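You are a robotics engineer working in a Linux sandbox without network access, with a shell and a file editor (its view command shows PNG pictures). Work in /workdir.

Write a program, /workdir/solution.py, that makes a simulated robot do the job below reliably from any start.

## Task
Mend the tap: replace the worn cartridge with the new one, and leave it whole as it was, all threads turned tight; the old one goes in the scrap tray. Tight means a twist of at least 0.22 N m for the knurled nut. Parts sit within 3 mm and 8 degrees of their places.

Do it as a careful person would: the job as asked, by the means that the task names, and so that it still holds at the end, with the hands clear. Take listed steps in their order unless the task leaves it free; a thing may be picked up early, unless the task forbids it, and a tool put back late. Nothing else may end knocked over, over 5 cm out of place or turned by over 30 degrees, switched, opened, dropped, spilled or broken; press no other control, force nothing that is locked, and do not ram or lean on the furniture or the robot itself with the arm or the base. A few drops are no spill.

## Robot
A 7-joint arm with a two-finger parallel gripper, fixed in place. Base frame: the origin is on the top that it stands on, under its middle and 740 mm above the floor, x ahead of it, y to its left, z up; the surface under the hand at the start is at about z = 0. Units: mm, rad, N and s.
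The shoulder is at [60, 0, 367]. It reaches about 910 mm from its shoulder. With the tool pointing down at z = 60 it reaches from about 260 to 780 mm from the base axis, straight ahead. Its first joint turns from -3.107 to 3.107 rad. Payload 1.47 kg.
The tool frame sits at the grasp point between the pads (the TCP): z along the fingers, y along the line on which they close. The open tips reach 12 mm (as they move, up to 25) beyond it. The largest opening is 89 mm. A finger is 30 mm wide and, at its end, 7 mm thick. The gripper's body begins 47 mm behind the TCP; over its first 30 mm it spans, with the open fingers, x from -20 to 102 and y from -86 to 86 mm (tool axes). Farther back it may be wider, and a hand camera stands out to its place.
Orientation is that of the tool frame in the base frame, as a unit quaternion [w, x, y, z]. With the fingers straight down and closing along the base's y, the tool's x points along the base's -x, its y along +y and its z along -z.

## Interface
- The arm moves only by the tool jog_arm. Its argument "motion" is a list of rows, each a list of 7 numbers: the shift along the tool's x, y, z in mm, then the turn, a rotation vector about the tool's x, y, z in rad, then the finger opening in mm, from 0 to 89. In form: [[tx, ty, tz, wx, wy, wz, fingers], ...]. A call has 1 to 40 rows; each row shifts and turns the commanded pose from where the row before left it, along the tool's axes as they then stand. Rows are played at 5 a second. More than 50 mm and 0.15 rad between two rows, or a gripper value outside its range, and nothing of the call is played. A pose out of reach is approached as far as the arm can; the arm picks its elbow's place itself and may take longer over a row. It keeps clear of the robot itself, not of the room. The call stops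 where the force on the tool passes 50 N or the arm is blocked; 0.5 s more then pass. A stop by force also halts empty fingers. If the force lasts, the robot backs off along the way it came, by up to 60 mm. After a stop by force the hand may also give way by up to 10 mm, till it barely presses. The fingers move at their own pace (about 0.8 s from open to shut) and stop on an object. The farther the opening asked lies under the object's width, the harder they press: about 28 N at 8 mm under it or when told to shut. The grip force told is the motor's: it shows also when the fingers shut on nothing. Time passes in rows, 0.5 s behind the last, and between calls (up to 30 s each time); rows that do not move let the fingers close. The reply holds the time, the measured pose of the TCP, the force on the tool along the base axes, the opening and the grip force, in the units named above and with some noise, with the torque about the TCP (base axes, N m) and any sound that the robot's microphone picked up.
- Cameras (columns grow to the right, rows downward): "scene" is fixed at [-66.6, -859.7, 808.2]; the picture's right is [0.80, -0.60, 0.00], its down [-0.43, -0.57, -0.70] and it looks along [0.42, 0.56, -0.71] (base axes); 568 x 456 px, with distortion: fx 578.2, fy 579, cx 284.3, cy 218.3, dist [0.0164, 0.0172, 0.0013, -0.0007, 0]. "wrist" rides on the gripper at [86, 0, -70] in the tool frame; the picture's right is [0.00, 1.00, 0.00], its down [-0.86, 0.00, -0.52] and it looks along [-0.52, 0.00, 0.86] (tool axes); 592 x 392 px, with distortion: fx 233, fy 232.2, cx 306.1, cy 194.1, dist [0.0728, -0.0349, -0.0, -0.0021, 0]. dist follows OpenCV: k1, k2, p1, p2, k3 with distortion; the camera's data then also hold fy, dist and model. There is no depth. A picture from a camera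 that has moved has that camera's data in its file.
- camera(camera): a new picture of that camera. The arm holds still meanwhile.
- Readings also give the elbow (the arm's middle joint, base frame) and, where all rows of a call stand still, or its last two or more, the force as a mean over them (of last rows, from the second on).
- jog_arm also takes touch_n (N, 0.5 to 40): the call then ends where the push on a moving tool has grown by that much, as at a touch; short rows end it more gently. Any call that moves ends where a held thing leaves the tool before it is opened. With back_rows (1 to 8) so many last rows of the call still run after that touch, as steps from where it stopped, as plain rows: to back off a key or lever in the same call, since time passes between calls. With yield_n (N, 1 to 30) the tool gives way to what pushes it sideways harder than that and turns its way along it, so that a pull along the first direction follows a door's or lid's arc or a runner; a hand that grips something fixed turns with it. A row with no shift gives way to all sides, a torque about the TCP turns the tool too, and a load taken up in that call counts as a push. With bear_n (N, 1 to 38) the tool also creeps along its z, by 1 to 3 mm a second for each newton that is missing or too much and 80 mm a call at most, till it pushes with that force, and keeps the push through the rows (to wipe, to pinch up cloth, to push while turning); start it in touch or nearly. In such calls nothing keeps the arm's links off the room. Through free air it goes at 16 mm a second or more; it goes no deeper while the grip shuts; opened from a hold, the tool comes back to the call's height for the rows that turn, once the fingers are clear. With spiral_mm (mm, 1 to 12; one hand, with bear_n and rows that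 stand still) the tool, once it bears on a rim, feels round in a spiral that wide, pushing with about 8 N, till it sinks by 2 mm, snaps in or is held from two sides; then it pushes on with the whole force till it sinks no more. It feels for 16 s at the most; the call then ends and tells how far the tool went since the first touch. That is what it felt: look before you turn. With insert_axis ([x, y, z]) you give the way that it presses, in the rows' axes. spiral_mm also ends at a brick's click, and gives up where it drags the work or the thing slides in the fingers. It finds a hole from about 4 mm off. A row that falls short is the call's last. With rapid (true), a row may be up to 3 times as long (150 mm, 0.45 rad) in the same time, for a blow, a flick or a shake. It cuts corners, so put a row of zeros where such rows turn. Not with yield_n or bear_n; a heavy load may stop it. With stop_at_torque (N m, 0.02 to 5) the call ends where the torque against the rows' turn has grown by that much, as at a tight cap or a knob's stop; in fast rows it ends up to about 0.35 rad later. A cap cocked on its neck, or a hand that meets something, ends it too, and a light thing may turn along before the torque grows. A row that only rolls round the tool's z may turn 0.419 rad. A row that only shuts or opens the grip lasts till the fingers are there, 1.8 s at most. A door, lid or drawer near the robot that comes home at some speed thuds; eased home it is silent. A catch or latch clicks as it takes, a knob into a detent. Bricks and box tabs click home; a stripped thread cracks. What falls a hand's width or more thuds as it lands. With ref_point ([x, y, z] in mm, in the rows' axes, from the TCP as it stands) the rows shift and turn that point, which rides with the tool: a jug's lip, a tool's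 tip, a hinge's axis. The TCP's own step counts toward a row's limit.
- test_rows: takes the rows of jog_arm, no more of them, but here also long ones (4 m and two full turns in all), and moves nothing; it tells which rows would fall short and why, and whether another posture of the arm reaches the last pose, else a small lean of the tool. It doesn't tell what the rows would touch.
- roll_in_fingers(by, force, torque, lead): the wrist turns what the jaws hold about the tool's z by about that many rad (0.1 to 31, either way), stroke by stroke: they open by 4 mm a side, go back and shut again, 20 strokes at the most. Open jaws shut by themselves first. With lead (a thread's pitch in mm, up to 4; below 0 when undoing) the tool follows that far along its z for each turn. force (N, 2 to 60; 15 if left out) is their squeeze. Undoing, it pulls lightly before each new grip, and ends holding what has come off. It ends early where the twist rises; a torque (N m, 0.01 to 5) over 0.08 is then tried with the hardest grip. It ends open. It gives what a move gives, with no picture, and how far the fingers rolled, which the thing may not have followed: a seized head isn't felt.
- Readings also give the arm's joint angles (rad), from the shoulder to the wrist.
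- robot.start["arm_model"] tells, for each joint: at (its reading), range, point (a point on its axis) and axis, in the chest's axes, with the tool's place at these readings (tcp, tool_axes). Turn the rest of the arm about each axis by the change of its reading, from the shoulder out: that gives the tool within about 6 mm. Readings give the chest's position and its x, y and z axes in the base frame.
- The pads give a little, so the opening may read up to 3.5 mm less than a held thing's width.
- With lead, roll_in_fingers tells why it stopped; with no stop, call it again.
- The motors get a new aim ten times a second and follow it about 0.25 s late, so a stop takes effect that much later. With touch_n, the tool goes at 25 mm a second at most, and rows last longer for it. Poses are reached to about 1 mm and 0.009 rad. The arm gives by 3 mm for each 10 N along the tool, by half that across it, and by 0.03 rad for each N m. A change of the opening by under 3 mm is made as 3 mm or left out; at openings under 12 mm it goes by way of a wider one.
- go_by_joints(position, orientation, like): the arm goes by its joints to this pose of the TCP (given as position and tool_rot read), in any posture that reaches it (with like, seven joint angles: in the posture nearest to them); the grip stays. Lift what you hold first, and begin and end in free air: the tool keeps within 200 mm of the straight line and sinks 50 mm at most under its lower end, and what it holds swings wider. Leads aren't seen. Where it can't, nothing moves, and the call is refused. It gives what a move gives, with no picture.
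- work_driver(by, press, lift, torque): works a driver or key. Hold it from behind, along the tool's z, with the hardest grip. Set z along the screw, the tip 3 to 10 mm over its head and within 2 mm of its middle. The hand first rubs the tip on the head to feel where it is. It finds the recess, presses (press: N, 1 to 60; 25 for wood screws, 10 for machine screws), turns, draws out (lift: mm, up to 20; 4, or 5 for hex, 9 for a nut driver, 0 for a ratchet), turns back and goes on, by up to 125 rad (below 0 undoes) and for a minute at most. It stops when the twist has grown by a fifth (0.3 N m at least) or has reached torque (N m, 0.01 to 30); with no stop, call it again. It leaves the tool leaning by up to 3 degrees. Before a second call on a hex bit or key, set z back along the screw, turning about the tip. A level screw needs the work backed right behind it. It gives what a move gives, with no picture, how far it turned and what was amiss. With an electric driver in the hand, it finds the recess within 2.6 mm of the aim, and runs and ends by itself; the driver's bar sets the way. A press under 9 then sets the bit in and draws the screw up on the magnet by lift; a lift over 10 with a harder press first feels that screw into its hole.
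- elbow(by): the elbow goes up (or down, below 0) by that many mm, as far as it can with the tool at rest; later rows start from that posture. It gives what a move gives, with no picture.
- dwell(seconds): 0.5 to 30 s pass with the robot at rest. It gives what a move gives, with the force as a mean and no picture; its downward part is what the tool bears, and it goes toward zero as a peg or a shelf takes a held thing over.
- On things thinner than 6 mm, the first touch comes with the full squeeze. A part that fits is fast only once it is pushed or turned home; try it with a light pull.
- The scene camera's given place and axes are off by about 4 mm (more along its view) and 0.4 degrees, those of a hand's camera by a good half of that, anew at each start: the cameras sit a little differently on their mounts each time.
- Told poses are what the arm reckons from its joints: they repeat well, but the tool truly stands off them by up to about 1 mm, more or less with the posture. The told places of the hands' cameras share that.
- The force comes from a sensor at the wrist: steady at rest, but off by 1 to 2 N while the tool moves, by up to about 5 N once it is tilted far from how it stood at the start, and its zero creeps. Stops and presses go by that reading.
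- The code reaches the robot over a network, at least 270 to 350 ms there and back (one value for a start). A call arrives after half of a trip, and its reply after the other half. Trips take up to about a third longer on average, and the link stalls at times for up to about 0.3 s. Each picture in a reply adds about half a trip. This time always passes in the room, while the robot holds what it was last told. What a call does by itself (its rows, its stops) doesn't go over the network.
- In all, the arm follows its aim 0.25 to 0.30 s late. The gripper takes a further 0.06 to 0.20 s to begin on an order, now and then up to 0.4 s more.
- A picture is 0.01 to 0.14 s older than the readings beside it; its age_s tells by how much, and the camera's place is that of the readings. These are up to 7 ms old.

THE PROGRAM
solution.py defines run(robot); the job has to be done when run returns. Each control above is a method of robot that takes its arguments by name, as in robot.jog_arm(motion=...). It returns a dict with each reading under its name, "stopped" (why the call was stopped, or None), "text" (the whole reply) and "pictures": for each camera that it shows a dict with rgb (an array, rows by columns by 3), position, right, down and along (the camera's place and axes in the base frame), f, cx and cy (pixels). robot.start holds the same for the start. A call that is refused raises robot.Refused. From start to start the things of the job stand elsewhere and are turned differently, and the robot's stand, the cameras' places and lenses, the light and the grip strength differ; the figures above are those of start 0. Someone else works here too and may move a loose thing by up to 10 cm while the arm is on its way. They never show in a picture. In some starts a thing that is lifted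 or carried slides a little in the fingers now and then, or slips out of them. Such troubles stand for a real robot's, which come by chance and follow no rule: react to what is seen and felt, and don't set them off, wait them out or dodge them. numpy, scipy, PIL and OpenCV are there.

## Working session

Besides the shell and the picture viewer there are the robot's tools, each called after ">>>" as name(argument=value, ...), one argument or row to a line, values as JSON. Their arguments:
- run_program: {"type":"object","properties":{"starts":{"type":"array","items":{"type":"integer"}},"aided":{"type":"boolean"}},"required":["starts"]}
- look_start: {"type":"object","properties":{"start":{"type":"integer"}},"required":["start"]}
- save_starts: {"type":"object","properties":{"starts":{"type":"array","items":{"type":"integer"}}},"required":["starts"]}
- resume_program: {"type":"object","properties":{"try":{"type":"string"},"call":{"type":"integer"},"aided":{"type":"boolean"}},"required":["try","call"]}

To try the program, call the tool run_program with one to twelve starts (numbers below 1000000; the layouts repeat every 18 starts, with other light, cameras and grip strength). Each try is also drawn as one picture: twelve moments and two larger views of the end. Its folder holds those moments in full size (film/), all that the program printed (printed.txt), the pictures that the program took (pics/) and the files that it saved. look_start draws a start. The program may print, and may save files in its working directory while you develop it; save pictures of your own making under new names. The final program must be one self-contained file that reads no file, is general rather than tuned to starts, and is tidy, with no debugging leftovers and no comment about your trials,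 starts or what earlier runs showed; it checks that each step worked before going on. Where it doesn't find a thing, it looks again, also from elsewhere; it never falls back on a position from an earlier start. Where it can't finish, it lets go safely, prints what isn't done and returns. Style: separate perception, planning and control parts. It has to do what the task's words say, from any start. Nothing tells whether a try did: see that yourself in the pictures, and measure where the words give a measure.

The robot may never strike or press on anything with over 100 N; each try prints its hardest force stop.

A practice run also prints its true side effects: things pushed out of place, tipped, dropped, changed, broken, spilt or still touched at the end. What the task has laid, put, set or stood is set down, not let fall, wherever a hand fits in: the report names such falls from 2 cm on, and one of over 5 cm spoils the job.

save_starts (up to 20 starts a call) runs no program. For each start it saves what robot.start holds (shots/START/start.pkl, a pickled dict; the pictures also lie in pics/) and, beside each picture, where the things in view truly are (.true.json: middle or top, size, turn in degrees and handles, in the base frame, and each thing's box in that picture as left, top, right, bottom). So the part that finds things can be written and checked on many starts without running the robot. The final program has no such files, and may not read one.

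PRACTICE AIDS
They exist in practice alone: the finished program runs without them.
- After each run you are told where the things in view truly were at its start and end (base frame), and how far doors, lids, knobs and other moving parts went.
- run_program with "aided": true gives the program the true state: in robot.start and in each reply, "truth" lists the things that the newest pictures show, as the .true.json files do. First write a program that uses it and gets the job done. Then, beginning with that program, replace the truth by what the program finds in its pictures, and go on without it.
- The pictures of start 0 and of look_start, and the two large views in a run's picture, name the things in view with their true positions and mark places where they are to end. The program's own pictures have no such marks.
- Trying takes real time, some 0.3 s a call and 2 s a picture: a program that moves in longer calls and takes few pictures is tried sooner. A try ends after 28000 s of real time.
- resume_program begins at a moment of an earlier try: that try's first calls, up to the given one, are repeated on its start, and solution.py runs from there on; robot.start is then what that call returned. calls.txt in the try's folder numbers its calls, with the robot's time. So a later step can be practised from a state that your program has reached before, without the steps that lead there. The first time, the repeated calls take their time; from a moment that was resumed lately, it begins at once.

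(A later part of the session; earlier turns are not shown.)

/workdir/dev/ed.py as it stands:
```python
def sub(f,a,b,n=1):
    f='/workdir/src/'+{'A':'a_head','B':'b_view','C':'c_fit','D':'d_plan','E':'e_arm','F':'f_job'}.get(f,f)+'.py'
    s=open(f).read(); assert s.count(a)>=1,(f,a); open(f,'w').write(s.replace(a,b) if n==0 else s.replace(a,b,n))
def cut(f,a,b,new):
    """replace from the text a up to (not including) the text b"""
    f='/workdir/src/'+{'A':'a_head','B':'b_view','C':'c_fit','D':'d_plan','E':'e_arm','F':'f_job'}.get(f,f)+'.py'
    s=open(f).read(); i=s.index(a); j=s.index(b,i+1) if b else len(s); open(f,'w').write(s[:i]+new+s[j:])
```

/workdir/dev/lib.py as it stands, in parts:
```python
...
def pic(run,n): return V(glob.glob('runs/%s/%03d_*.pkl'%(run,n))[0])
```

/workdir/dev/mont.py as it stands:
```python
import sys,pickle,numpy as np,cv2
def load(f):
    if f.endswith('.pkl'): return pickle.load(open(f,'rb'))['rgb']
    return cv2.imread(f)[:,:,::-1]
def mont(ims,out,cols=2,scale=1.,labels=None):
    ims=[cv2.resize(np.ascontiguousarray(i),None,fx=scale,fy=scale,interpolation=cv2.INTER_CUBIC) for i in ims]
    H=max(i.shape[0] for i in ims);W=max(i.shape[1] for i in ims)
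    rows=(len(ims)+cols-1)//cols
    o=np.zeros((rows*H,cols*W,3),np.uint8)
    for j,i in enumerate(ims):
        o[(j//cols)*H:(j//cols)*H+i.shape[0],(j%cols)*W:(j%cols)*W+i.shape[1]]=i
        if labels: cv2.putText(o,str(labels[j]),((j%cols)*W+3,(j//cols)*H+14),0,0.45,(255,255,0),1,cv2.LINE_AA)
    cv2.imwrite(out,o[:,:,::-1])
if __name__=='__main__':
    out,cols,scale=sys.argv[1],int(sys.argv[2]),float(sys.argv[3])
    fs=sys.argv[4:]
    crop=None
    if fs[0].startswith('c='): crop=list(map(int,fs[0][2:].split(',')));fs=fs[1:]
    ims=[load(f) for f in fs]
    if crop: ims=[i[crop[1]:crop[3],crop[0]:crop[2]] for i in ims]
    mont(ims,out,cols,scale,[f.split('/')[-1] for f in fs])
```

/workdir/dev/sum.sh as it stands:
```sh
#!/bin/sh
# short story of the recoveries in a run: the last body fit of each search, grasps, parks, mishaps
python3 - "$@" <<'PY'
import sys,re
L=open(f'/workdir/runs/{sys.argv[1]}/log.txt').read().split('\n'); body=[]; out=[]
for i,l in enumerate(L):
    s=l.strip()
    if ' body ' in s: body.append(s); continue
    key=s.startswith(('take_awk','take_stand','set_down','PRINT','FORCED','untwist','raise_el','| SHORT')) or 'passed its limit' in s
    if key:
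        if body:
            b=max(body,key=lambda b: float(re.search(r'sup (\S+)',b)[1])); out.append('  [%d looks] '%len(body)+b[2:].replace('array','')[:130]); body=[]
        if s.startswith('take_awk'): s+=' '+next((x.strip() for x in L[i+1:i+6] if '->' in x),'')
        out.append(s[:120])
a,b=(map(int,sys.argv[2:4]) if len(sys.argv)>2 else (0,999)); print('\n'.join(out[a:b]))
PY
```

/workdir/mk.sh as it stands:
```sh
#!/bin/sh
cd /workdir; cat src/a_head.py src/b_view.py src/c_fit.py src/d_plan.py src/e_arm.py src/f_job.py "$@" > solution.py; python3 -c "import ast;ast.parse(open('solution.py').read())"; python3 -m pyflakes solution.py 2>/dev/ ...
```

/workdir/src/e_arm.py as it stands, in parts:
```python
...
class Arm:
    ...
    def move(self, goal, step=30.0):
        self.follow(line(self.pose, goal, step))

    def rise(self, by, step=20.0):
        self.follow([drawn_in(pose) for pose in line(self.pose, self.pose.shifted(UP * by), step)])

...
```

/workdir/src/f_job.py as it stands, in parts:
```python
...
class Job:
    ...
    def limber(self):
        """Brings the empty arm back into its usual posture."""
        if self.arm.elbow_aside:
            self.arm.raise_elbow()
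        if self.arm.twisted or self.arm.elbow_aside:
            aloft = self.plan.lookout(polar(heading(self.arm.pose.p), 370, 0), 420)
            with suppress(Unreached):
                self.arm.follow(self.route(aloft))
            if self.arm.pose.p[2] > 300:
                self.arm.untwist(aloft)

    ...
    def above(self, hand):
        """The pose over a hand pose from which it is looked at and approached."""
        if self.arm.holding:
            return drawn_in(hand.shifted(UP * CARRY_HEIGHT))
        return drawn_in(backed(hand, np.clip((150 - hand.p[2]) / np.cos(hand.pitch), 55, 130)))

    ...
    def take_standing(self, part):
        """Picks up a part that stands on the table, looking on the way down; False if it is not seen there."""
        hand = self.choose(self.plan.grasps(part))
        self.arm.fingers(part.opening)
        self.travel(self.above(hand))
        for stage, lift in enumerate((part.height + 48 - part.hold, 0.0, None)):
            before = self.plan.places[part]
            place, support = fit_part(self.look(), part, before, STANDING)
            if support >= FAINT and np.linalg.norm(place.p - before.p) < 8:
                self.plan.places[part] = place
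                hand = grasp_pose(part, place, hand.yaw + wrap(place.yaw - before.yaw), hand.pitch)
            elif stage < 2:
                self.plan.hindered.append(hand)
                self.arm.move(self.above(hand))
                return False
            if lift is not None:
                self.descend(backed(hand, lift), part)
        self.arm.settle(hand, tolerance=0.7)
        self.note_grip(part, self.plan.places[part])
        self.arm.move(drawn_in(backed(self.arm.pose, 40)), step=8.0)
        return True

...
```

>>> run_program(
  starts=[13,16],
  aided=true,
)

```text
start 13: the program ran to its end; ended at 846 s after 337 calls; force stops 0; side effects: none; picture: runs/045_start13/film.png
truly, at the start (base frame, mm): new cartridge middle [350.0, 50.0, 33.0], turned 148.0 degrees; dome cover middle [407.0, -53.0, 104.0], turned -135.0 degrees; tap handle middle [387.0, -34.0, 138.0], turned -135.0 degrees; scrap top [557.0, 192.0, 4.0], turned -121.0 degrees; tap leaflet middle [672.0, -69.0, 133.0], turned -120.0 degrees; tool box lid middle [282.0, -565.0, 167.0], turned to -0.0 degrees (shut 0.0, open 105.0)
truly, at the end (base frame, mm): new cartridge middle [350.0, 50.0, 33.0], turned 148.0 degrees; knurled nut middle [407.0, -53.0, 100.0], turned -135.0 degrees; dome cover middle [407.0, 267.0, 14.0], turned 12.0 degrees; tap handle middle [367.0, 166.0, 16.0], turned -135.0 degrees; worn cartridge middle [406.0, -52.0, 105.0], turned -135.0 degrees; scrap top [557.0, 192.0, 4.0], turned -121.0 degrees; scrap tray middle [557.0, 192.0, 13.0], turned -121.0 degrees; tap leaflet middle [672.0, -69.0, 133.0], turned -120.0 degrees
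truly, parts that move: tool box lid turns from 0 (shut) to 105 (open) degrees: -0 at the start, -0 to -0 on the way, -0 at the end
held upright at t=152
('pitch', 1.51, 60) found with tilt 180; held upright at t=423
('pitch', 1.71, 75) found with tilt 180; held upright at t=670
('pitch', 1.31, 70) found with tilt 35; held upright at t=830
t 846.3 looks 70

start 16: the program ran to its end; ended at 888 s after 348 calls; force stops 0; side effects: none; picture: runs/045_start16/film.png
truly, at the start (base frame, mm): new cartridge middle [210.0, -112.0, 33.0], turned -170.0 degrees; dome cover middle [442.0, -18.0, 104.0], turned -135.0 degrees; tap handle middle [423.0, 2.0, 138.0], turned -135.0 degrees; scrap top [657.0, 234.0, 4.0], turned -133.0 degrees
truly, at the end (base frame, mm): new cartridge middle [210.0, -112.0, 33.0], turned -170.0 degrees; knurled nut middle [442.0, -18.0, 100.0], turned -135.0 degrees; dome cover middle [421.0, 162.0, 14.0], turned -24.0 degrees; tap handle middle [316.0, 77.0, 16.0], turned -75.0 degrees; worn cartridge middle [441.0, -17.0, 105.0], turned -135.0 degrees; scrap top [657.0, 234.0, 4.0], turned -133.0 degrees; scrap tray middle [657.0, 234.0, 13.0], turned -133.0 degrees; tap leaflet middle [728.0, -12.0, 133.0], turned -124.0 degrees
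held upright at t=139
('pitch', 1.51, 60) found with tilt 0; held upright at t=222
('pitch', 1.71, 75) found with tilt 180; held upright at t=475
('pitch', 1.31, 70) found with tilt 180; Mishap: the dome cover slipped out of the fingers.
Mishap: the dome cover slipped out of the fingers.
held upright at t=869
t 888.2 looks 70
```

```bash
cd /workdir; cp dev/x4.py /tmp/x.py; echo "PART=NUT; MODES=[('pitch',1.51,60),('pitch',1.71,70),('pitch',1.61,50),None]" >> /tmp/x.py; ./mk.sh dev/hook.py /tmp/x.py
```

```text
(no output)
```

>>> run_program(
  starts=[13,16],
  aided=true,
)

```text
start 13: the program ran to its end; ended at 432 s after 135 calls; force stops 0; side effects: porch tool box lid is still touched; picture: runs/046_start13/film.png
truly, at the start (base frame, mm): new cartridge middle [350.0, 50.0, 33.0], turned 148.0 degrees; dome cover middle [407.0, -53.0, 104.0], turned -135.0 degrees; tap handle middle [387.0, -34.0, 138.0], turned -135.0 degrees; scrap top [557.0, 192.0, 4.0], turned -121.0 degrees; tap leaflet middle [672.0, -69.0, 133.0], turned -120.0 degrees; tool box lid middle [282.0, -565.0, 167.0], turned to -0.0 degrees (shut 0.0, open 105.0)
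truly, at the end (base frame, mm): new cartridge middle [350.0, 50.0, 33.0], turned 148.0 degrees; knurled nut middle [273.0, -294.0, 8.0], turned -155.0 degrees; dome cover middle [407.0, 267.0, 14.0], turned -135.0 degrees; tap handle middle [367.0, 167.0, 16.0], turned -135.0 degrees; worn cartridge middle [406.0, -52.0, 105.0], turned -135.0 degrees; scrap top [557.0, 192.0, 4.0], turned -121.0 degrees; tool box lid middle [284.0, -567.0, 167.0], turned to -0.0 degrees (shut 0.0, open 105.0); tool box middle [285.0, -568.0, 62.0], turned -136.0 degrees
truly, parts that move: tool box lid turns from 0 (shut) to 105 (open) degrees: -0 at the start, -0 to -0 on the way, -0 at the end
held upright at t=326
('pitch', 1.51, 60) found with tilt 0; held upright at t=408
EXC Unreached("a pose is out of the arm's reach")
t 431.6 looks 28

start 16: the program ran to its end; ended at 652 s after 246 calls; force stops 0; side effects: none; picture: runs/046_start16/film.png
truly, at the start (base frame, mm): new cartridge middle [210.0, -112.0, 33.0], turned -170.0 degrees; dome cover middle [442.0, -18.0, 104.0], turned -135.0 degrees; tap handle middle [423.0, 2.0, 138.0], turned -135.0 degrees; scrap top [657.0, 234.0, 4.0], turned -133.0 degrees
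truly, at the end (base frame, mm): new cartridge middle [210.0, -112.0, 33.0], turned -170.0 degrees; knurled nut middle [362.0, 202.0, 8.0], turned 77.0 degrees; dome cover middle [392.0, 77.0, 14.0], turned 18.0 degrees; tap handle middle [316.0, 76.0, 16.0], turned -74.0 degrees; worn cartridge middle [441.0, -17.0, 105.0], turned -135.0 degrees; scrap top [657.0, 234.0, 4.0], turned -133.0 degrees; scrap tray middle [657.0, 234.0, 13.0], turned -133.0 degrees; tap leaflet middle [728.0, -12.0, 133.0], turned -124.0 degrees
Mishap: the dome cover slipped out of the fingers.
Mishap: the knurled nut slipped out of the fingers.
held upright at t=373
('pitch', 1.51, 60) found with tilt 0; held upright at t=448
('pitch', 1.71, 70) found with tilt 0; Mishap: the knurled nut slipped out of the fingers.
held upright at t=577
held upright at t=636
t 651.9 looks 64
```

```bash
cd /workdir; tail -75 runs/046_start13/log.txt | grep -v '\^\^\|~~\|File\|    r = fn' | cut -c1-170 | tail -48
```

```text
      held [ -0.4   0.  -25.8] y-60 p0 r-2.1 gap 46.7
    -> True
travel t=326 [ 246.3 -233.2  120. ] y-51 p-0 r0.0
  | way -15,239,41 -15,239,42 -15,239,42 -15,239,42 -14,239,42 -14,239,42 -14,239,42 -14,239,42 -14,240,42 -14,240,42 -14,240,42 -14,240,42 -14,240,42 -14,240,68 -14,240,
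| SHORT row 9 (row 9: joint 5 at its end (1 is at the shoulder); short by 0.0 mm and 0.052 rad) [ 246.9 -233.3  120.8]
| SHORT row 1 (row 1: joint 5 at its end (1 is at the shoulder); short by 11.0 mm and 0.0 rad) [ 246.9 -234.2  119.3]
| SHORT row 1 (row 1: the arm would meet the robot's body; short by 20.0 mm and 0.0 rad) [ 244.5 -230.8  122.1]
| SHORT row 1 (row 1: the arm would meet the robot's body; short by 22.0 mm and 0.0 rad) [ 244.8 -230.9  123.7]
FORCED DROP ('pitch', 1.51, 60)
recover t=347 
  fallen_onto_tap t=353 knurled nut [ 244.4 -231.1  123.8] y-51 p38 r-0.0
  search t=353 knurled nut
    travel t=354 [ 244.4 -231.1  200. ] y-51 p-0 r0.0
      raise_elbow t=354
    | #21 find knurled nut (200, 0.0) sup 0.84 [ 268.5 -264.2    0. ] err [0.5 0.2 0. ] -60deg tilt 0
    inspect t=358 knurled nut 
      travel t=358 [ 253.5 -263.3  110. ] y176 p-0 r2.3
      travel t=365 [ 261.5 -277.5  110. ] y-118 p-0 r1.1
      travel t=369 [ 278.7 -253.3  110. ] y47 p-0 r-1.7
      | #22 body knurled nut [ 268.5 -264.2    0. ] sup 0.59 tilt 1 TRUE (0, array([ 1. ,  0.1, -0.5]))
take_loose t=378 knurled nut
  take_standing t=378 knurled nut
    choose t=378 
      -> [ 269.1 -263.9   26.5] y-120 p-0 r1.2
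    travel t=386 [ 269.1 -263.9  150. ] y-120 p-0 r1.2
    | #25 fit knurled nut sup 0.98 moved [-0.5 -0.2  0. ] tilt 0.0 err [-0.2  0.6  0. ] -60deg tilt 0
    | #26 fit knurled nut sup 0.93 moved [ 0.2  0.4 -0. ] tilt 0.0 err [-0.7  0.6  0. ] -60deg tilt 0
    | #27 fit knurled nut sup 0.89 moved [ 0.2  0.1 -0. ] tilt 0.0 err [-0.8  0.7  0. ] -60deg tilt 0
    note_grip t=401 knurled nut [ 269.  -263.7   -0. ] y-0 p0 r-0.9
      | #28 fit knurled nut sup 0.80 moved [0.  0.1 0. ] tilt 0.0 err [-0.9  0.7 -0. ] -60deg tilt 0
      | #28 fit knurled nut sup 0.82 moved [ 0.  0. -0.] tilt 0.1 err [-0.9  0.8 -0. ] -60deg tilt 0
      held [ -0.5   0.  -26.4] y120 p-0 r1.0 gap 46.0
    -> True
travel t=408 [ 246.2 -253.4  120. ] y-54 p-0 r0.0
  | way -49,246,42 -46,247,42 -44,248,54 -42,249,60 -39,250,60 -37,251,60 -35,252,60 -32,253,60 -30,254,60 -28,254,60 -28,254,93 -28,254,93
| SHORT row 9 (row 9: the arm would meet the robot's body; short by 0.0 mm and 0.105 rad) [ 246.5 -253.2  119. ]
| SHORT row 1 (row 1: the arm would meet the robot's body; short by 6.0 mm and 0.0 rad) [ 238.7 -243.6   82.5]
FORCED DROP ('pitch', 1.71, 70)
recover t=429 
  | SHORT row 2 (row 2: joint 5, 6, 7 at its end (1 is at the shoulder); short by 17.0 mm and 0.0 rad) [ 255.3 -267.   176.1]
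  RAISED Unreached a pose is out of the arm's reach
Traceback (most recent call last):
<run_path>.Unreached: a pose is out of the arm's reach
```

View /workdir/runs/046_start13/film.png

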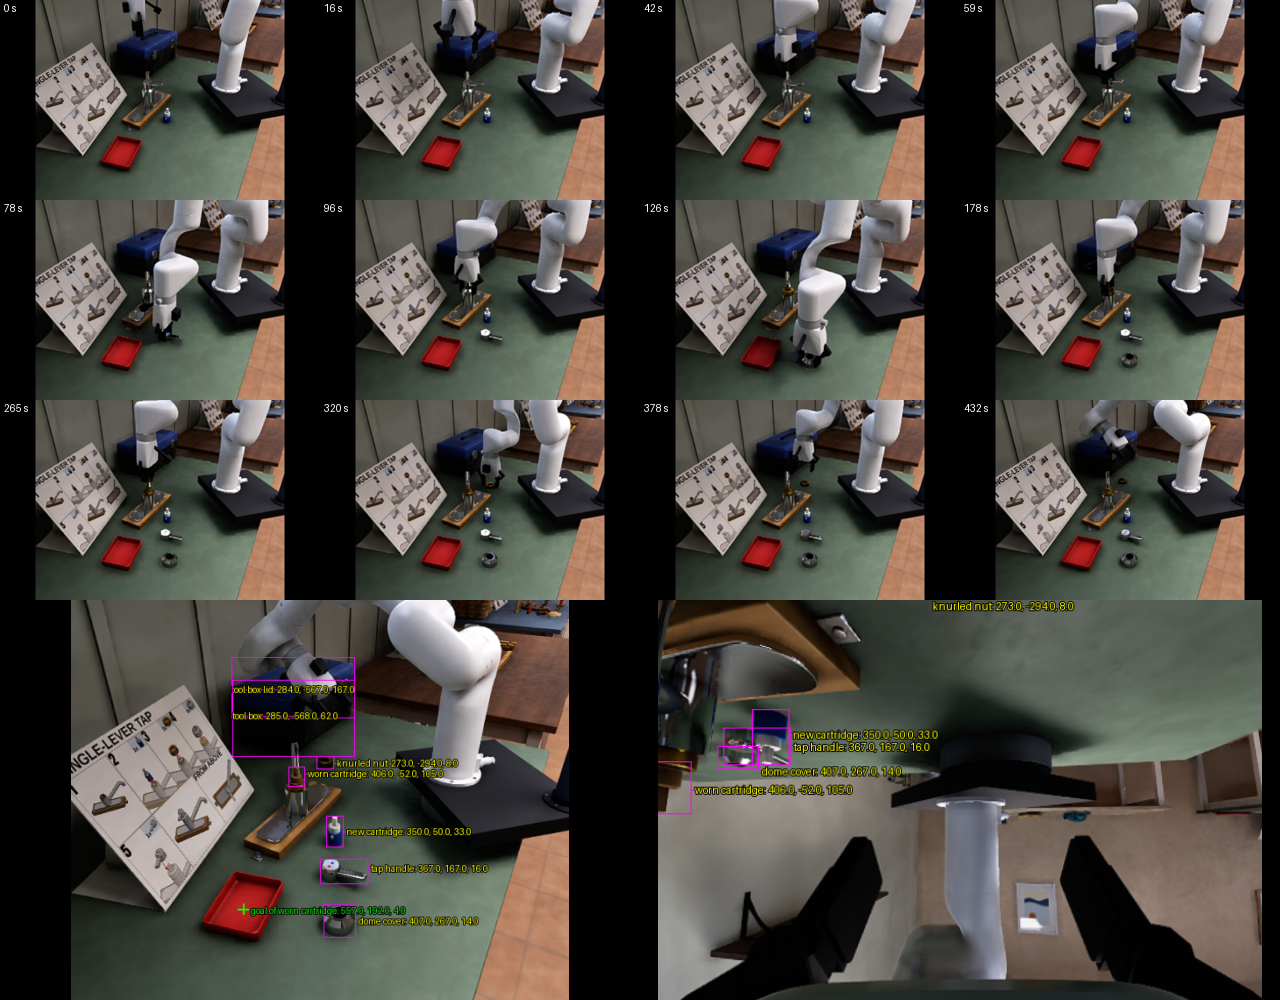

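```bash
cd /workdir; python3 - <<'E'
exec(open('/workdir/dev/ed.py').read())
sub('F','''        self.arm.move(self.above(hand))
        self.arm.rise(max(190''','''        with suppress(Unreached):
            self.arm.move(self.above(hand))
        self.arm.rise(max(190''')
E
cp dev/x4.py /tmp/x.py; sed -i 's/yaw = heading(spot.p) + .*/spot = Pose.of(*polar(heading(spot.p) + 0.1, 520, 0)); yaw = heading(spot.p)/' /tmp/x.py; echo "PART=NUT; MODES=[('pitch',-1.71,85),('pitch',-1.61,80),('pitch',-1.51,75),None]" >> /tmp/x.py; ./mk.sh dev/hook.py /tmp/x.py
```

```text
(no output)
```

>>> run_program(
  starts=[16,9],
  aided=true,
)

```text
start 16: the program ran to its end; ended at 576 s after 208 calls; force stops 0; side effects: none; picture: runs/047_start16/film.png
truly, at the start (base frame, mm): new cartridge middle [210.0, -112.0, 33.0], turned -170.0 degrees; dome cover middle [442.0, -18.0, 104.0], turned -135.0 degrees; tap handle middle [423.0, 2.0, 138.0], turned -135.0 degrees; scrap top [657.0, 234.0, 4.0], turned -133.0 degrees
truly, at the end (base frame, mm): knurled nut middle [323.0, 231.0, 8.0], turned 55.0 degrees; dome cover middle [421.0, 162.0, 14.0], turned -135.0 degrees; tap handle middle [395.0, 87.0, 16.0], turned -65.0 degrees; worn cartridge middle [441.0, -17.0, 105.0], turned -135.0 degrees; scrap top [657.0, 234.0, 4.0], turned -133.0 degrees; scrap tray middle [657.0, 234.0, 13.0], turned -133.0 degrees
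held upright at t=290
held upright at t=355
('pitch', -1.61, 80) found with tilt 0; held upright at t=438
held upright at t=542
t 575.8 looks 53

start 9: the program ran to its end; ended at 734 s after 269 calls; force stops 0; side effects: none; picture: runs/047_start9/film.png
truly, at the start (base frame, mm): new cartridge middle [377.0, -91.0, 33.0], turned -75.0 degrees; dome cover middle [301.0, -18.0, 104.0], turned -135.0 degrees; tap handle middle [281.0, 2.0, 138.0], turned -135.0 degrees; scrap top [382.0, 246.0, 4.0], turned -147.0 degrees; tap leaflet middle [636.0, 108.0, 133.0], turned -130.0 degrees; scrap tray middle [382.0, 246.0, 13.0], turned -147.0 degrees
truly, at the end (base frame, mm): new cartridge middle [377.0, -91.0, 33.0], turned -75.0 degrees; knurled nut middle [221.0, 361.0, 8.0], turned -33.0 degrees; dome cover middle [221.0, 242.0, 14.0], turned -135.0 degrees; tap handle middle [408.0, -205.0, 16.0], turned 15.0 degrees; scrap top [381.0, 245.0, 4.0], turned -147.0 degrees; scrap tray middle [381.0, 245.0, 13.0], turned -147.0 degrees
truly, parts that move: tool box lid turns from 0 (shut) to 105 (open) degrees: -0 at the start, -0 to -0 on the way, -0 at the end
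held upright at t=313
('pitch', -1.71, 85) found with tilt 33; held upright at t=468
('pitch', -1.61, 80) found with tilt 0; held upright at t=586
('pitch', -1.51, 75) found with tilt 0; held upright at t=716
t 733.6 looks 61
```

```bash
cd /workdir; ./mk.sh dev/hook.py
```

```text
(no output)
```

>>> run_program(
  starts=[231,237,238,239,240,241,242,243,244,245,246,247],
  aided=true,
)

```text
start 231: the program ran to its end; ended at 696 s after 243 calls; force stops 0; side effects: none; picture: runs/048_start231/film.png
truly, at the start (base frame, mm): new cartridge middle [177.0, 298.0, 33.0], turned 72.0 degrees; dome cover middle [325.0, 500.0, 104.0], turned -90.0 degrees; tap handle middle [298.0, 500.0, 138.0], turned -90.0 degrees; scrap top [219.0, 761.0, 4.0], turned -90.0 degrees
truly, at the end (base frame, mm): dome cover middle [325.0, 500.0, 104.0], turned -135.0 degrees; tap handle middle [298.0, 500.0, 138.0], turned -90.0 degrees; worn cartridge middle [224.0, 730.0, 37.0], turned -92.0 degrees; scrap top [219.0, 761.0, 4.0], turned -90.0 degrees; scrap tray middle [219.0, 761.0, 13.0], turned -90.0 degrees; tap leaflet middle [528.0, 814.0, 133.0], turned -74.0 degrees
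The tap is mended.
t 696.3 looks 55 cpu 60

start 237: the program ran to its end; ended at 760 s after 261 calls; force stops 0; side effects: none; picture: runs/048_start237/film.png
truly, at the start (base frame, mm): new cartridge middle [480.0, -446.0, 33.0], turned -35.0 degrees; dome cover middle [400.0, -325.0, 104.0], turned 180.0 degrees; tap handle middle [400.0, -298.0, 138.0], turned 180.0 degrees; scrap top [640.0, -244.0, 4.0], turned -151.0 degrees
truly, at the end (base frame, mm): dome cover middle [400.0, -325.0, 104.0], turned 150.0 degrees; tap handle middle [401.0, -298.0, 138.0], turned 178.0 degrees; worn cartridge middle [656.0, -234.0, 37.0], turned -163.0 degrees; scrap top [640.0, -244.0, 4.0], turned -151.0 degrees; scrap tray middle [640.0, -244.0, 13.0], turned -151.0 degrees; tap leaflet middle [628.0, -606.0, 133.0], turned -179.0 degrees
The tap is mended.
t 760.2 looks 62 cpu 74

start 238: the program ran to its end; ended at 1133 s after 414 calls; force stops 0; side effects: none; picture: runs/048_start238/film.png
truly, at the start (base frame, mm): new cartridge middle [272.0, 160.0, 33.0], turned -128.0 degrees; dome cover middle [407.0, 18.0, 104.0], turned -135.0 degrees; tap handle middle [387.0, 37.0, 138.0], turned -135.0 degrees; scrap top [496.0, 285.0, 4.0], turned -172.0 degrees; tool box lid middle [282.0, -494.0, 167.0], turned to -0.0 degrees (shut 0.0, open 105.0)
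truly, at the end (base frame, mm): dome cover middle [407.0, 18.0, 104.0], turned -174.0 degrees; tap handle middle [387.0, 37.0, 138.0], turned -134.0 degrees; worn cartridge middle [485.0, 257.0, 19.0], turned -62.0 degrees; scrap top [508.0, 292.0, 4.0], turned -172.0 degrees; tap leaflet middle [736.0, 105.0, 133.0], turned -123.0 degrees; scrap tray middle [508.0, 292.0, 13.0], turned -172.0 degrees
truly, parts that move: tool box lid turns from 0 (shut) to 105 (open) degrees: -0 at the start, -0 to -0 on the way, -0 at the end
Mishap: the worn cartridge slipped out of the fingers.
Mishap: the worn cartridge is not in the tray.
Mishap: the worn cartridge was not reached.
Mishap: the worn cartridge was not reached.
Mishap: the worn cartridge was not where the fingers reached for it.
Gave up scrapping the worn cartridge: the worn cartridge was not where the fingers reached for it.
Mishap: the new cartridge slipped out of the fingers.
Mishap: the new cartridge slipped out of the fingers.
Not done: scrapping the worn cartridge.
t 1132.6 looks 97 cpu 114

start 239: the program ran to its end; ended at 718 s after 232 calls; force stops 0; side effects: none; picture: runs/048_start239/film.png
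truly, at the start (base frame, mm): new cartridge middle [117.0, -524.0, 33.0], turned 123.0 degrees; dome cover middle [325.0, -500.0, 104.0], turned -90.0 degrees; tap handle middle [298.0, -500.0, 138.0], turned -90.0 degrees; scrap top [286.0, -171.0, 4.0], turned -87.0 degrees; scrap tray middle [286.0, -171.0, 13.0], turned -87.0 degrees; tap leaflet middle [550.0, -388.0, 133.0], turned -74.0 degrees
truly, at the end (base frame, mm): dome cover middle [325.0, -500.0, 104.0], turned -75.0 degrees; tap handle middle [298.0, -500.0, 138.0], turned -91.0 degrees; worn cartridge middle [299.0, -180.0, 37.0], turned -90.0 degrees; scrap top [286.0, -171.0, 4.0], turned -87.0 degrees; tap leaflet middle [550.0, -388.0, 133.0], turned -74.0 degrees; scrap tray middle [286.0, -171.0, 13.0], turned -87.0 degrees
The tap is mended.
t 718.2 looks 55 cpu 70

start 240: the program ran to its end; ended at 838 s after 286 calls; force stops 0; side effects: none; picture: runs/048_start240/film.png
truly, at the start (base frame, mm): new cartridge middle [405.0, -6.0, 33.0], turned -123.0 degrees; dome cover middle [325.0, 200.0, 104.0], turned -90.0 degrees; tap handle middle [298.0, 200.0, 138.0], turned -90.0 degrees; scrap top [290.0, 452.0, 4.0], turned -51.0 degrees; tap leaflet middle [486.0, 315.0, 133.0], turned -89.0 degrees; scrap tray middle [290.0, 452.0, 13.0], turned -51.0 degrees
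truly, at the end (base frame, mm): dome cover middle [325.0, 200.0, 104.0], turned 45.0 degrees; tap handle middle [298.0, 200.0, 138.0], turned -90.0 degrees; worn cartridge middle [273.0, 448.0, 37.0], turned -84.0 degrees; scrap top [290.0, 452.0, 4.0], turned -51.0 degrees; tap leaflet middle [486.0, 315.0, 133.0], turned -89.0 degrees; scrap tray middle [290.0, 452.0, 13.0], turned -51.0 degrees
truly, parts that move: tool box lid turns from 0 (shut) to 105 (open) degrees: -0 at the start, -0 to -0 on the way, -0 at the end
The tap is mended.
t 838.0 looks 64 cpu 77

start 241: the program ran to its end; ended at 737 s after 245 calls; force stops 0; side effects: none; picture: runs/048_start241/film.png
truly, at the start (base frame, mm): new cartridge middle [425.0, 54.0, 33.0], turned 172.0 degrees; dome cover middle [442.0, -18.0, 104.0], turned -135.0 degrees; tap handle middle [423.0, 2.0, 138.0], turned -135.0 degrees; scrap top [545.0, 247.0, 4.0], turned -134.0 degrees; tool box lid middle [318.0, -530.0, 167.0], turned to -0.0 degrees (shut 0.0, open 105.0); tool box middle [318.0, -530.0, 62.0], turned -135.0 degrees
truly, at the end (base frame, mm): dome cover middle [442.0, -18.0, 104.0], turned -135.0 degrees; tap handle middle [422.0, 1.0, 138.0], turned -134.0 degrees; worn cartridge middle [531.0, 230.0, 37.0], turned -126.0 degrees; scrap top [545.0, 247.0, 4.0], turned -134.0 degrees; tap leaflet middle [749.0, 41.0, 133.0], turned -137.0 degrees; scrap tray middle [545.0, 247.0, 13.0], turned -134.0 degrees
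truly, parts that move: tool box lid turns from 0 (shut) to 105 (open) degrees: -0 at the start, -0 to -0 on the way, -0 at the end
The tap is mended.
t 737.2 looks 55 cpu 64

start 242: the program ran to its end; ended at 724 s after 250 calls; force stops 0; side effects: none; picture: runs/048_start242/film.png
truly, at the start (base frame, mm): new cartridge middle [706.0, 92.0, 33.0], turned -73.0 degrees; dome cover middle [550.0, 275.0, 104.0], turned 0.0 degrees; tap handle middle [550.0, 248.0, 138.0], turned 0.0 degrees; scrap top [297.0, 328.0, 4.0], turned 9.0 degrees; tap leaflet middle [404.0, 532.0, 133.0], turned 2.0 degrees; scrap tray middle [297.0, 328.0, 13.0], turned 9.0 degrees
truly, at the end (base frame, mm): dome cover middle [550.0, 275.0, 104.0], turned 30.0 degrees; tap handle middle [550.0, 248.0, 138.0], turned 0.0 degrees; worn cartridge middle [274.0, 319.0, 37.0], turned -114.0 degrees; scrap top [297.0, 328.0, 4.0], turned 9.0 degrees; tap leaflet middle [404.0, 532.0, 133.0], turned 2.0 degrees; scrap tray middle [297.0, 328.0, 13.0], turned 9.0 degrees
The tap is mended.
t 724.0 looks 55 cpu 73

start 243: the program ran to its end; ended at 1483 s after 463 calls; force stops 0; side effects: none; picture: runs/048_start243/film.png
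truly, at the start (base frame, mm): new cartridge middle [377.0, -91.0, 33.0], turned -75.0 degrees; dome cover middle [301.0, -18.0, 104.0], turned -135.0 degrees; tap handle middle [281.0, 2.0, 138.0], turned -135.0 degrees; scrap top [382.0, 246.0, 4.0], turned -147.0 degrees; tool box lid middle [176.0, -530.0, 167.0], turned to -0.0 degrees (shut 0.0, open 105.0)
truly, at the end (base frame, mm): new cartridge middle [300.0, -17.0, 105.0], turned -136.0 degrees; dome cover middle [301.0, -18.0, 104.0], turned 180.0 degrees; tap handle middle [369.0, 349.0, 16.0], turned -153.0 degrees; worn cartridge middle [385.0, 246.0, 37.0], turned -128.0 degrees; scrap top [384.0, 244.0, 4.0], turned -149.0 degrees; scrap tray middle [384.0, 244.0, 13.0], turned -149.0 degrees; tap leaflet middle [636.0, 108.0, 133.0], turned -130.0 degrees
truly, parts that move: tool box lid turns from 0 (shut) to 105 (open) degrees: -0 at the start, -0 to -0 on the way, -0 at the end
Mishap: the handle slipped out of the fingers.
Mishap: the knurled nut slipped out of the fingers.
Mishap: no room was found for the handle.
Mishap: the handle slipped out of the fingers.
Mishap: the handle slipped out of the fingers.
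Mishap: the handle was not reached.
Mishap: the handle slipped out of the fingers.
Gave up pressing on the handle: the handle slipped out of the fingers.
Not done: pressing on the handle.
t 1482.5 looks 101 cpu 265

start 244: the program ran to its end; ended at 780 s after 266 calls; force stops 0; side effects: none; picture: runs/048_start244/film.png
truly, at the start (base frame, mm): new cartridge middle [433.0, 123.0, 33.0], turned 1.0 degrees; dome cover middle [442.0, -18.0, 104.0], turned -135.0 degrees; tap handle middle [423.0, 2.0, 138.0], turned -135.0 degrees; scrap top [618.0, 232.0, 4.0], turned -154.0 degrees; scrap tray middle [618.0, 232.0, 13.0], turned -154.0 degrees
truly, at the end (base frame, mm): dome cover middle [442.0, -18.0, 104.0], turned -164.0 degrees; tap handle middle [423.0, 2.0, 138.0], turned -135.0 degrees; worn cartridge middle [613.0, 227.0, 37.0], turned -107.0 degrees; scrap top [618.0, 232.0, 4.0], turned -154.0 degrees; tap leaflet middle [761.0, 31.0, 133.0], turned -137.0 degrees; scrap tray middle [618.0, 232.0, 13.0], turned -154.0 degrees
The tap is mended.
t 780.0 looks 60 cpu 76

start 245: the program ran to its end; ended at 707 s after 239 calls; force stops 0; side effects: none; picture: runs/048_start245/film.png
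truly, at the start (base frame, mm): new cartridge middle [578.0, -9.0, 33.0], turned 134.0 degrees; dome cover middle [583.0, 195.0, 104.0], turned -135.0 degrees; tap handle middle [564.0, 214.0, 138.0], turned -135.0 degrees; scrap top [632.0, 419.0, 4.0], turned -146.0 degrees; tool box lid middle [459.0, -317.0, 167.0], turned to -0.0 degrees (shut 0.0, open 105.0); tool box middle [460.0, -318.0, 62.0], turned -135.0 degrees
truly, at the end (base frame, mm): dome cover middle [583.0, 195.0, 104.0], turned -150.0 degrees; tap handle middle [564.0, 214.0, 138.0], turned -135.0 degrees; worn cartridge middle [608.0, 407.0, 37.0], turned -115.0 degrees; scrap top [632.0, 419.0, 4.0], turned -146.0 degrees; scrap tray middle [632.0, 419.0, 13.0], turned -146.0 degrees; tap leaflet middle [983.0, 259.0, 133.0], turned -144.0 degrees
truly, parts that move: tool box lid turns from 0 (shut) to 105 (open) degrees: -0 at the start, -0 to -0 on the way, -0 at the end
The tap is mended.
t 707.2 looks 55 cpu 58

start 246: the program ran to its end; ended at 731 s after 249 calls; force stops 0; side effects: none; picture: runs/048_start246/film.png
truly, at the start (base frame, mm): new cartridge middle [153.0, -348.0, 33.0], turned 54.0 degrees; dome cover middle [200.0, -225.0, 104.0], turned -180.0 degrees; tap handle middle [200.0, -198.0, 138.0], turned -180.0 degrees; scrap top [511.0, -171.0, 4.0], turned 147.0 degrees; tap leaflet middle [437.0, -421.0, 133.0], turned -169.0 degrees
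truly, at the end (base frame, mm): dome cover middle [200.0, -225.0, 104.0], turned 135.0 degrees; tap handle middle [200.0, -198.0, 138.0], turned 179.0 degrees; worn cartridge middle [496.0, -146.0, 37.0], turned -100.0 degrees; scrap top [511.0, -171.0, 4.0], turned 147.0 degrees; tap leaflet middle [437.0, -421.0, 133.0], turned -169.0 degrees; scrap tray middle [511.0, -171.0, 13.0], turned 147.0 degrees
truly, parts that move: tool box lid turns from 0 (shut) to 105 (open) degrees: -0 at the start, -0 to -0 on the way, -0 at the end
The tap is mended.
t 731.1 looks 58 cpu 73

start 247: the program ran to its end; ended at 753 s after 248 calls; force stops 0; side effects: none; picture: runs/048_start247/film.png
truly, at the start (base frame, mm): new cartridge middle [350.0, 50.0, 33.0], turned 148.0 degrees; dome cover middle [407.0, -53.0, 104.0], turned -135.0 degrees; tap handle middle [387.0, -34.0, 138.0], turned -135.0 degrees; scrap top [557.0, 192.0, 4.0], turned -121.0 degrees; tool box lid middle [282.0, -565.0, 167.0], turned to -0.0 degrees (shut 0.0, open 105.0); tap leaflet middle [672.0, -69.0, 133.0], turned -120.0 degrees; tool box middle [283.0, -566.0, 62.0], turned -135.0 degrees
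truly, at the end (base frame, mm): dome cover middle [407.0, -53.0, 104.0], turned 166.0 degrees; tap handle middle [388.0, -34.0, 138.0], turned -136.0 degrees; worn cartridge middle [552.0, 182.0, 37.0], turned 88.0 degrees; scrap top [557.0, 192.0, 4.0], turned -121.0 degrees; tap leaflet middle [672.0, -69.0, 133.0], turned -120.0 degrees; scrap tray middle [557.0, 192.0, 13.0], turned -121.0 degrees
truly, parts that move: tool box lid turns from 0 (shut) to 105 (open) degrees: -0 at the start, -0 to -0 on the way, -0 at the end
The tap is mended.
t 752.8 looks 57 cpu 71
```

```bash
cd /workdir; n=$(grep -n "^ *scrap t" runs/048_start238/log.txt | head -1 | cut -d: -f1); sed -n "$n,/Gave up/p" runs/048_start238/log.txt | grep -v "is_on_tap\|-> False\|-> True\|travel t\|RAISED\|choose t\|check_hold t\|note_grip t\|inspect t\|spot t\|take_loose" | cut -c1-165 | sed 's/^ *//' | head -100
```

```text
scrap t=298
take_from_tap t=298 worn cartridge 
reach_round t=298 worn cartridge 
| #17 fit worn cartridge sup 0.31 moved [ 0.   0.1 -0. ] tilt 0.0 err [-0.1  0.  -0. ] -0deg tilt 0
| #17 fit worn cartridge sup 0.31 moved [ 2.9 -0.2  1.5] tilt 2.5 err [ 2.8 -0.2  1.5] 0deg tilt 0
held [  0.7   0.5 -62.4] y135 p0 r0.8 gap 24.1
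-> [499.8 274.6  66.5] y-0 p0 r0.6
| way 27,0,120 54,0,120 67,0,108 81,0,96 80,-8,71 79,-15,46 78,-30,46 77,-45,46 77,-60,46 77,-76,46 78,-91,46 79,-107,46 81,-122,46 83,-138,46 86,-154,46 90,-1
| stop: stopped in row 4: the held thing left the tool [353.   71.4 162.7] [-0.3 -0.4  0. ] 16.5
| heard: thud
PRINT Mishap: the worn cartridge slipped out of the fingers.
recover t=332 
fallen_onto_tap t=337 worn cartridge [353.   71.4 162.7] y-0 p-0 r0.2
search t=337 worn cartridge
| #18 find worn cartridge (200, 0.0) sup 0.37 [366.1 128.2  -0. ] err [ 7.3 -1.9 15. ] 11deg tilt 90
| #18 strays [[377.0, 119.0]] TRUE [360.0, 128.0, 18.0]
| #19 body worn cartridge [377.  119.4   0. ] sup 0.40 tilt 90 TRUE (90, array([ 0.8,  1.3, -2. ]))
scrap t=360
take_awkward t=360 worn cartridge
-> [360.8 129.3  34. ] y80 p-0 r-1.0
-> [489.2 261.8  36.8] y120 p-20 r-1.5
| way 84,-64,58 84,-64,64 83,-82,64 83,-100,64 84,-118,64 85,-136,60 86,-155,60 88,-173,60 91,-191,60 94,-209,60 97,-227,60 101,-244,60 105,-262,60 107,-263,60
see_tray t=397
-> [498. 287.   0.] y2 p-0 r0.5
set_down t=397 [489.2 261.8  36.8] y120 p-20 r-1.5
| stop: stopped in row 16: TOUCH [489.3 261.9  37.7] [-0.2 -0.3 -0.1] 66.1
| stop: stopped in row 3: TOUCH [488.6 261.7  37.6] [-0.7 -1.   0.5] 66.1
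search t=410 worn cartridge
| #23 find worn cartridge (200, 0.0) sup 0.33 [497.2 253.6  -0. ] err [ 3.4  0.2 14. ] 151deg tilt 90
| #23 strays [[502.0, 259.0]] TRUE [493.0, 251.0, 19.0]
| #24 body worn cartridge [502.2 259.5   0. ] sup 0.36 tilt 90 TRUE (90, array([0.1, 0.5, 1.1]))
PRINT Mishap: the worn cartridge is not in the tray.
recover t=436 
scrap t=444
take_awkward t=444 worn cartridge
-> [497.8 243.4  35.4] y120 p-32 r-1.6
| stop: stopped in row 11: TOUCH [499.6 242.2  38.3] [-0.9 -1.2  1.3] 81.2
PRINT Mishap: the worn cartridge was not reached.
recover t=459 
search t=466 worn cartridge
| #27 find worn cartridge (200, 0.0) sup 0.47 [497.6 252.9  -0. ] err [ 1.9 -1.  14. ] 151deg tilt 90
| #27 strays [[502.0, 260.0]] TRUE [494.0, 252.0, 19.0]
| #28 body worn cartridge [501.6 260.    0. ] sup 0.39 tilt 91 TRUE (90, array([-0.9,  1. ,  0.4]))
scrap t=491
take_awkward t=491 worn cartridge
-> [497.6 245.2  35. ] y-60 p30 r1.6
| stop: stopped in row 10: TOUCH [498.3 244.2  38.2] [-0.7 -1.2  1.1] 81.2
PRINT Mishap: the worn cartridge was not reached.
recover t=516 
search t=522 worn cartridge
| #31 find worn cartridge (200, 0.0) sup 0.37 [497.2 254.7  -0. ] err [ 2.1 -0.  13. ] 151deg tilt 90
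| #31 strays [[502.0, 261.0]] TRUE [494.0, 253.0, 20.0]
ROLL -1.747 [278.1, -19.0, 568.9]
| #32 body worn cartridge [501.8 261.3   0. ] sup 0.39 tilt 90 TRUE (90, array([-0.4,  1. ,  0.5]))
scrap t=548
take_awkward t=548 worn cartridge
raise_elbow t=548
-> [493.6 254.   38.5] y120 p-0 r-1.6
| stop: stopped in row 1: the held thing left the tool [498.8 258.   47.5] [0.8 0.4 6.3] 50.7
PRINT Mishap: the worn cartridge was not where the fingers reached for it.
PRINT Gave up scrapping the worn cartridge: the worn cartridge was not where the fingers reached for it.
```

```bash
cd /workdir; dev/sum.sh 048_start243
```

```text
PRINT Mishap: the handle slipped out of the fingers.
  [1 looks] #9 body handle [ 460.5 -142.6    0. ] sup 0.34 tilt 90 TRUE (90, ([-27.4,   2.3,   3. ]))
set_down t=152 [220.4 242.5  27.8] y45 p-0 r0.2
set_down t=313 [ 359.8 -218.    25.7] y41 p-1 r-1.3
set_down t=364 [385.3 245.1  66.5] y4 p0 r0.6
  [1 looks] #23 body worn cartridge [381.1 241.4   0. ] sup 0.43 tilt 1 TRUE (0, ([ 1.4, -1.6,  0.2]))
take_standing t=414 new cartridge
take_standing t=467 knurled nut
PRINT Mishap: the knurled nut slipped out of the fingers.
  [1 looks] #39 body knurled nut [382.2 -41.6   0. ] sup 0.59 tilt 6 TRUE (0, ([ 0.4, -0.4,  1.1]))
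take_standing t=527 knurled nut
take_standing t=696 dome cover
take_awkward t=754 handle -> [ 438.6 -159.5   37.1] y83 p-0 r-1.8
set_down t=803 [600.6 388.2  17.9] y36 p-60 r0.0
PRINT Mishap: no room was found for the handle.
PRINT Mishap: the handle slipped out of the fingers.
  [1 looks] #64 body handle [521.1 346.4   0. ] sup 0.40 tilt 177 TRUE (177, ([-9.2, 24.3, -1.1]))
take_awkward t=924 handle -> [518.8 355.2  33. ] y112 p-0 r-1.3
set_down t=971 [220.4 301.4  35.4] y112 p-2 r-0.9
  [1 looks] #69 body handle [216.9 298.2   0. ] sup 0.42 tilt 177 TRUE (177, ([-9.5, 24.5, -1.5]))
take_awkward t=1008 handle -> [224.9 294.2  30.6] y-67 p30 r2.2
PRINT Mishap: the handle slipped out of the fingers.
  [2 looks] #76 body handle [262.2 226.5   0. ] sup 0.39 tilt 178 TRUE (177, ([-14. ,  22.9,  -1. ]))
take_awkward t=1102 handle -> [236.7 260.3  30.6] y-58 p30 r2.0
set_down t=1157 [504.9 392.5  29.6] y33 p-58 r0.2
raise_elbow t=1176
untwist t=1183 [335.1 247.5 420. ] y42 p-0 r0.0
  [1 looks] #81 body handle [513.7 392.9   0. ] sup 0.31 tilt 90 TRUE (90, ([  0.6,  -0.9, -27.5]))
take_awkward t=1210 handle -> [519.4 401.6  37.5] y32 p-0 r0.2
PRINT Mishap: the handle was not reached.
  [1 looks] #85 body handle [509.  392.5   0. ] sup 0.34 tilt 88 TRUE (88, ([  1.6,  -0.4, -28. ]))
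take_awkward t=1261 handle -> [510.5 396.1  34.3] y33 p-32 r0.2
set_down t=1302 [472.6 377.3  35.7] y33 p-29 r0.2
  [1 looks] #90 body handle [414.1 424.9   0. ] sup 0.37 tilt 91 TRUE (90, ([ 13.7, -25.3,   3.2]))
take_awkward t=1340 handle -> [440.5 417.3  37.4] y28 p-0 r0.3
set_down t=1388 [362.  385.4  19.5] y43 p-60 r0.2
  [1 looks] #95 body handle [372.7 401.4  -0. ] sup 0.47 tilt 1 TRUE (0, ([  6. , -27.6,  -0.2]))
take_standing t=1429 handle
raise_elbow t=1429
PRINT Mishap: the handle slipped out of the fingers.
PRINT Gave up pressing on the handle: the handle slipped out of the fingers.
PRINT Not done: pressing on the handle.
```

```bash
cd /workdir; sed -n "/take_awkward t=754/,/take_awkward t=924/p" runs/048_start243/log.txt | grep -v "is_on_tap\|RAISED\|choose t\|check_hold t\|note_grip t\|inspect t\|spot t\|take_loose\|find " | cut -c1-200 | sed 's/^ *//' | head -70
```

```text
take_awkward t=754 handle
-> [ 438.6 -159.5   37.1] y83 p-0 r-1.8
travel t=757 [ 438.6 -159.5  150. ] y83 p-0 r-1.8
park t=777
-> [600.6 388.2  17.9] y36 p-60 r0.0
travel t=777 [600.6 388.2  59.9] y36 p-60 r0.0
| way -197,1,101 -197,1,130 -197,1,159 -197,1,188 -197,1,217 -197,1,229 -199,-10,235 -200,-22,235 -201,-35,235 -202,-47,235 -202,-60,235 -202,-72,265 -202,-79,295 -201,-85,325 -200,-98,331
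set_down t=803 [600.6 388.2  17.9] y36 p-60 r0.0
| stop: stopped in row 6: the arm was blocked (forearm on something outside) [612.9 392.2  71.4] [ 2.  -1.1 -1.6] 39.2
| stop: stopped in row 20: the arm was blocked (forearm on something outside) [617.9 393.2  72.8] [ 1.7 -1.1 -1.5] 39.2
-> False
-> [582.  326.5  17.9] y41 p-60 r-0.2
travel t=813 [582.  326.5  59.9] y41 p-60 r-0.2
| way 73,-514,76 73,-514,100 73,-514,125 73,-513,124 73,-511,124 74,-510,123 74,-508,123 74,-507,124 74,-505,129 75,-503,134 75,-501,140 75,-499,163 73,-496,190 71,-492,217 69,-489,244 67,
ROLL -2.791 [240.0, 169.0, 532.9]
-> [582.  326.5  17.9] y41 p-60 r-0.2
travel t=828 [582.  326.5  59.9] y41 p-60 r-0.2
| way 43,-458,85 43,-458,120 43,-458,155 43,-458,189 43,-458,224 43,-458,258 43,-458,293 43,-457,297 43,-456,301 43,-455,306 43,-453,311 44,-451,316 44,-449,321 44,-447,326 44,-445,332 44,
ROLL -2.775 [235.9, 174.0, 532.0]
-> [582.  326.5  17.9] y41 p-60 r-0.2
travel t=843 [582.  326.5  59.9] y41 p-60 r-0.2
| way 43,-458,86 43,-458,121 43,-458,155 43,-458,190 43,-458,224 43,-458,258 43,-458,293 43,-457,297 44,-456,301 44,-454,306 44,-453,311 44,-451,316 44,-449,321 44,-447,326 44,-445,332 44,
ROLL -2.786 [237.0, 172.1, 533.0]
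-> [562.2 326.1  17.9] y42 p-60 r-0.2
travel t=857 [562.2 326.1  59.9] y42 p-60 r-0.2
| way 43,-457,85 43,-457,120 43,-457,155 43,-457,189 43,-457,224 43,-457,258 43,-457,293 43,-456,297 43,-455,301 44,-454,306 44,-452,311 44,-450,316 44,-448,321 44,-447,326 44,-445,332 48,
ROLL -2.813 [232.1, 170.1, 541.0]
PRINT Mishap: no room was found for the handle.
recover t=877 
lift_clear t=877
park t=883
-> [310.2 380.3  17.9] y66 p-60 r-0.2
travel t=883 [310.2 380.3  59.9] y66 p-60 r-0.2
| way 57,-442,187 57,-442,218 57,-442,250 57,-442,281 57,-441,285 57,-440,289 57,-439,294 57,-437,299 58,-435,304 58,-434,270 58,-433,236 58,-431,203 58,-430,170 58,-428,163 75,-422,163 91,-41
| stop: stopped in row 24: the held thing left the tool [441.1 370.4  98.2] [ 0.2 -1.1  1.3] 32.5
PRINT Mishap: the handle slipped out of the fingers.
recover t=897 
fallen_onto_tap t=902 handle [441.1 370.4  98.2] y53 p-0 r-0.2
search t=902 handle
travel t=903 [441.1 370.4 200. ] y44 p-0 r0.0
| #63 strays [[521.0, 346.0], [393.0, 454.0], [329.0, 478.0], [345.0, 386.0]] TRUE [528.0, 331.0, 14.0]
travel t=905 [506.4 349.3 110. ] y169 p-0 r-2.3
travel t=912 [526.3 360.5 116. ] y70 p-0 r-0.6
travel t=917 [519.8 331.5 128. ] y-95 p-0 r2.3
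| #64 body handle [521.1 346.4   0. ] sup 0.40 tilt 177 TRUE (177, array([-9.2, 24.3, -1.1]))
press_on t=924 handle
put_on t=924 handle
take_awkward t=924 handle
```

```bash
cd /workdir; cat dev/v.py; ls runs/048_start243 | sed -n 55,66p; python3 - <<'E'
exec(open('/workdir/dev/lib.py').read())
ims=[pic('048_start243',n).rgb.astype(np.uint8)[:392,:568] for n in (1,57,58,59)]
mont(ims,'/tmp/m.png',2,1)
E
```

```text
exec(open('dev/lib.py').read())
run=sys.argv[1]
ims=[pic(run,int(n)).rgb.astype(np.uint8) for n in sys.argv[2:]]
mont(ims,'/tmp/m.png',2,1,sys.argv[2:])
055_check_hold.pkl
056_check_hold.pkl
057_height_on_tap.pkl
058_park.pkl
059_park.pkl
060_park.pkl
061_park.pkl
062_park.pkl
063_sightings.pkl
064_inspect.pkl
065_inspect.pkl
066_inspect.pkl
```

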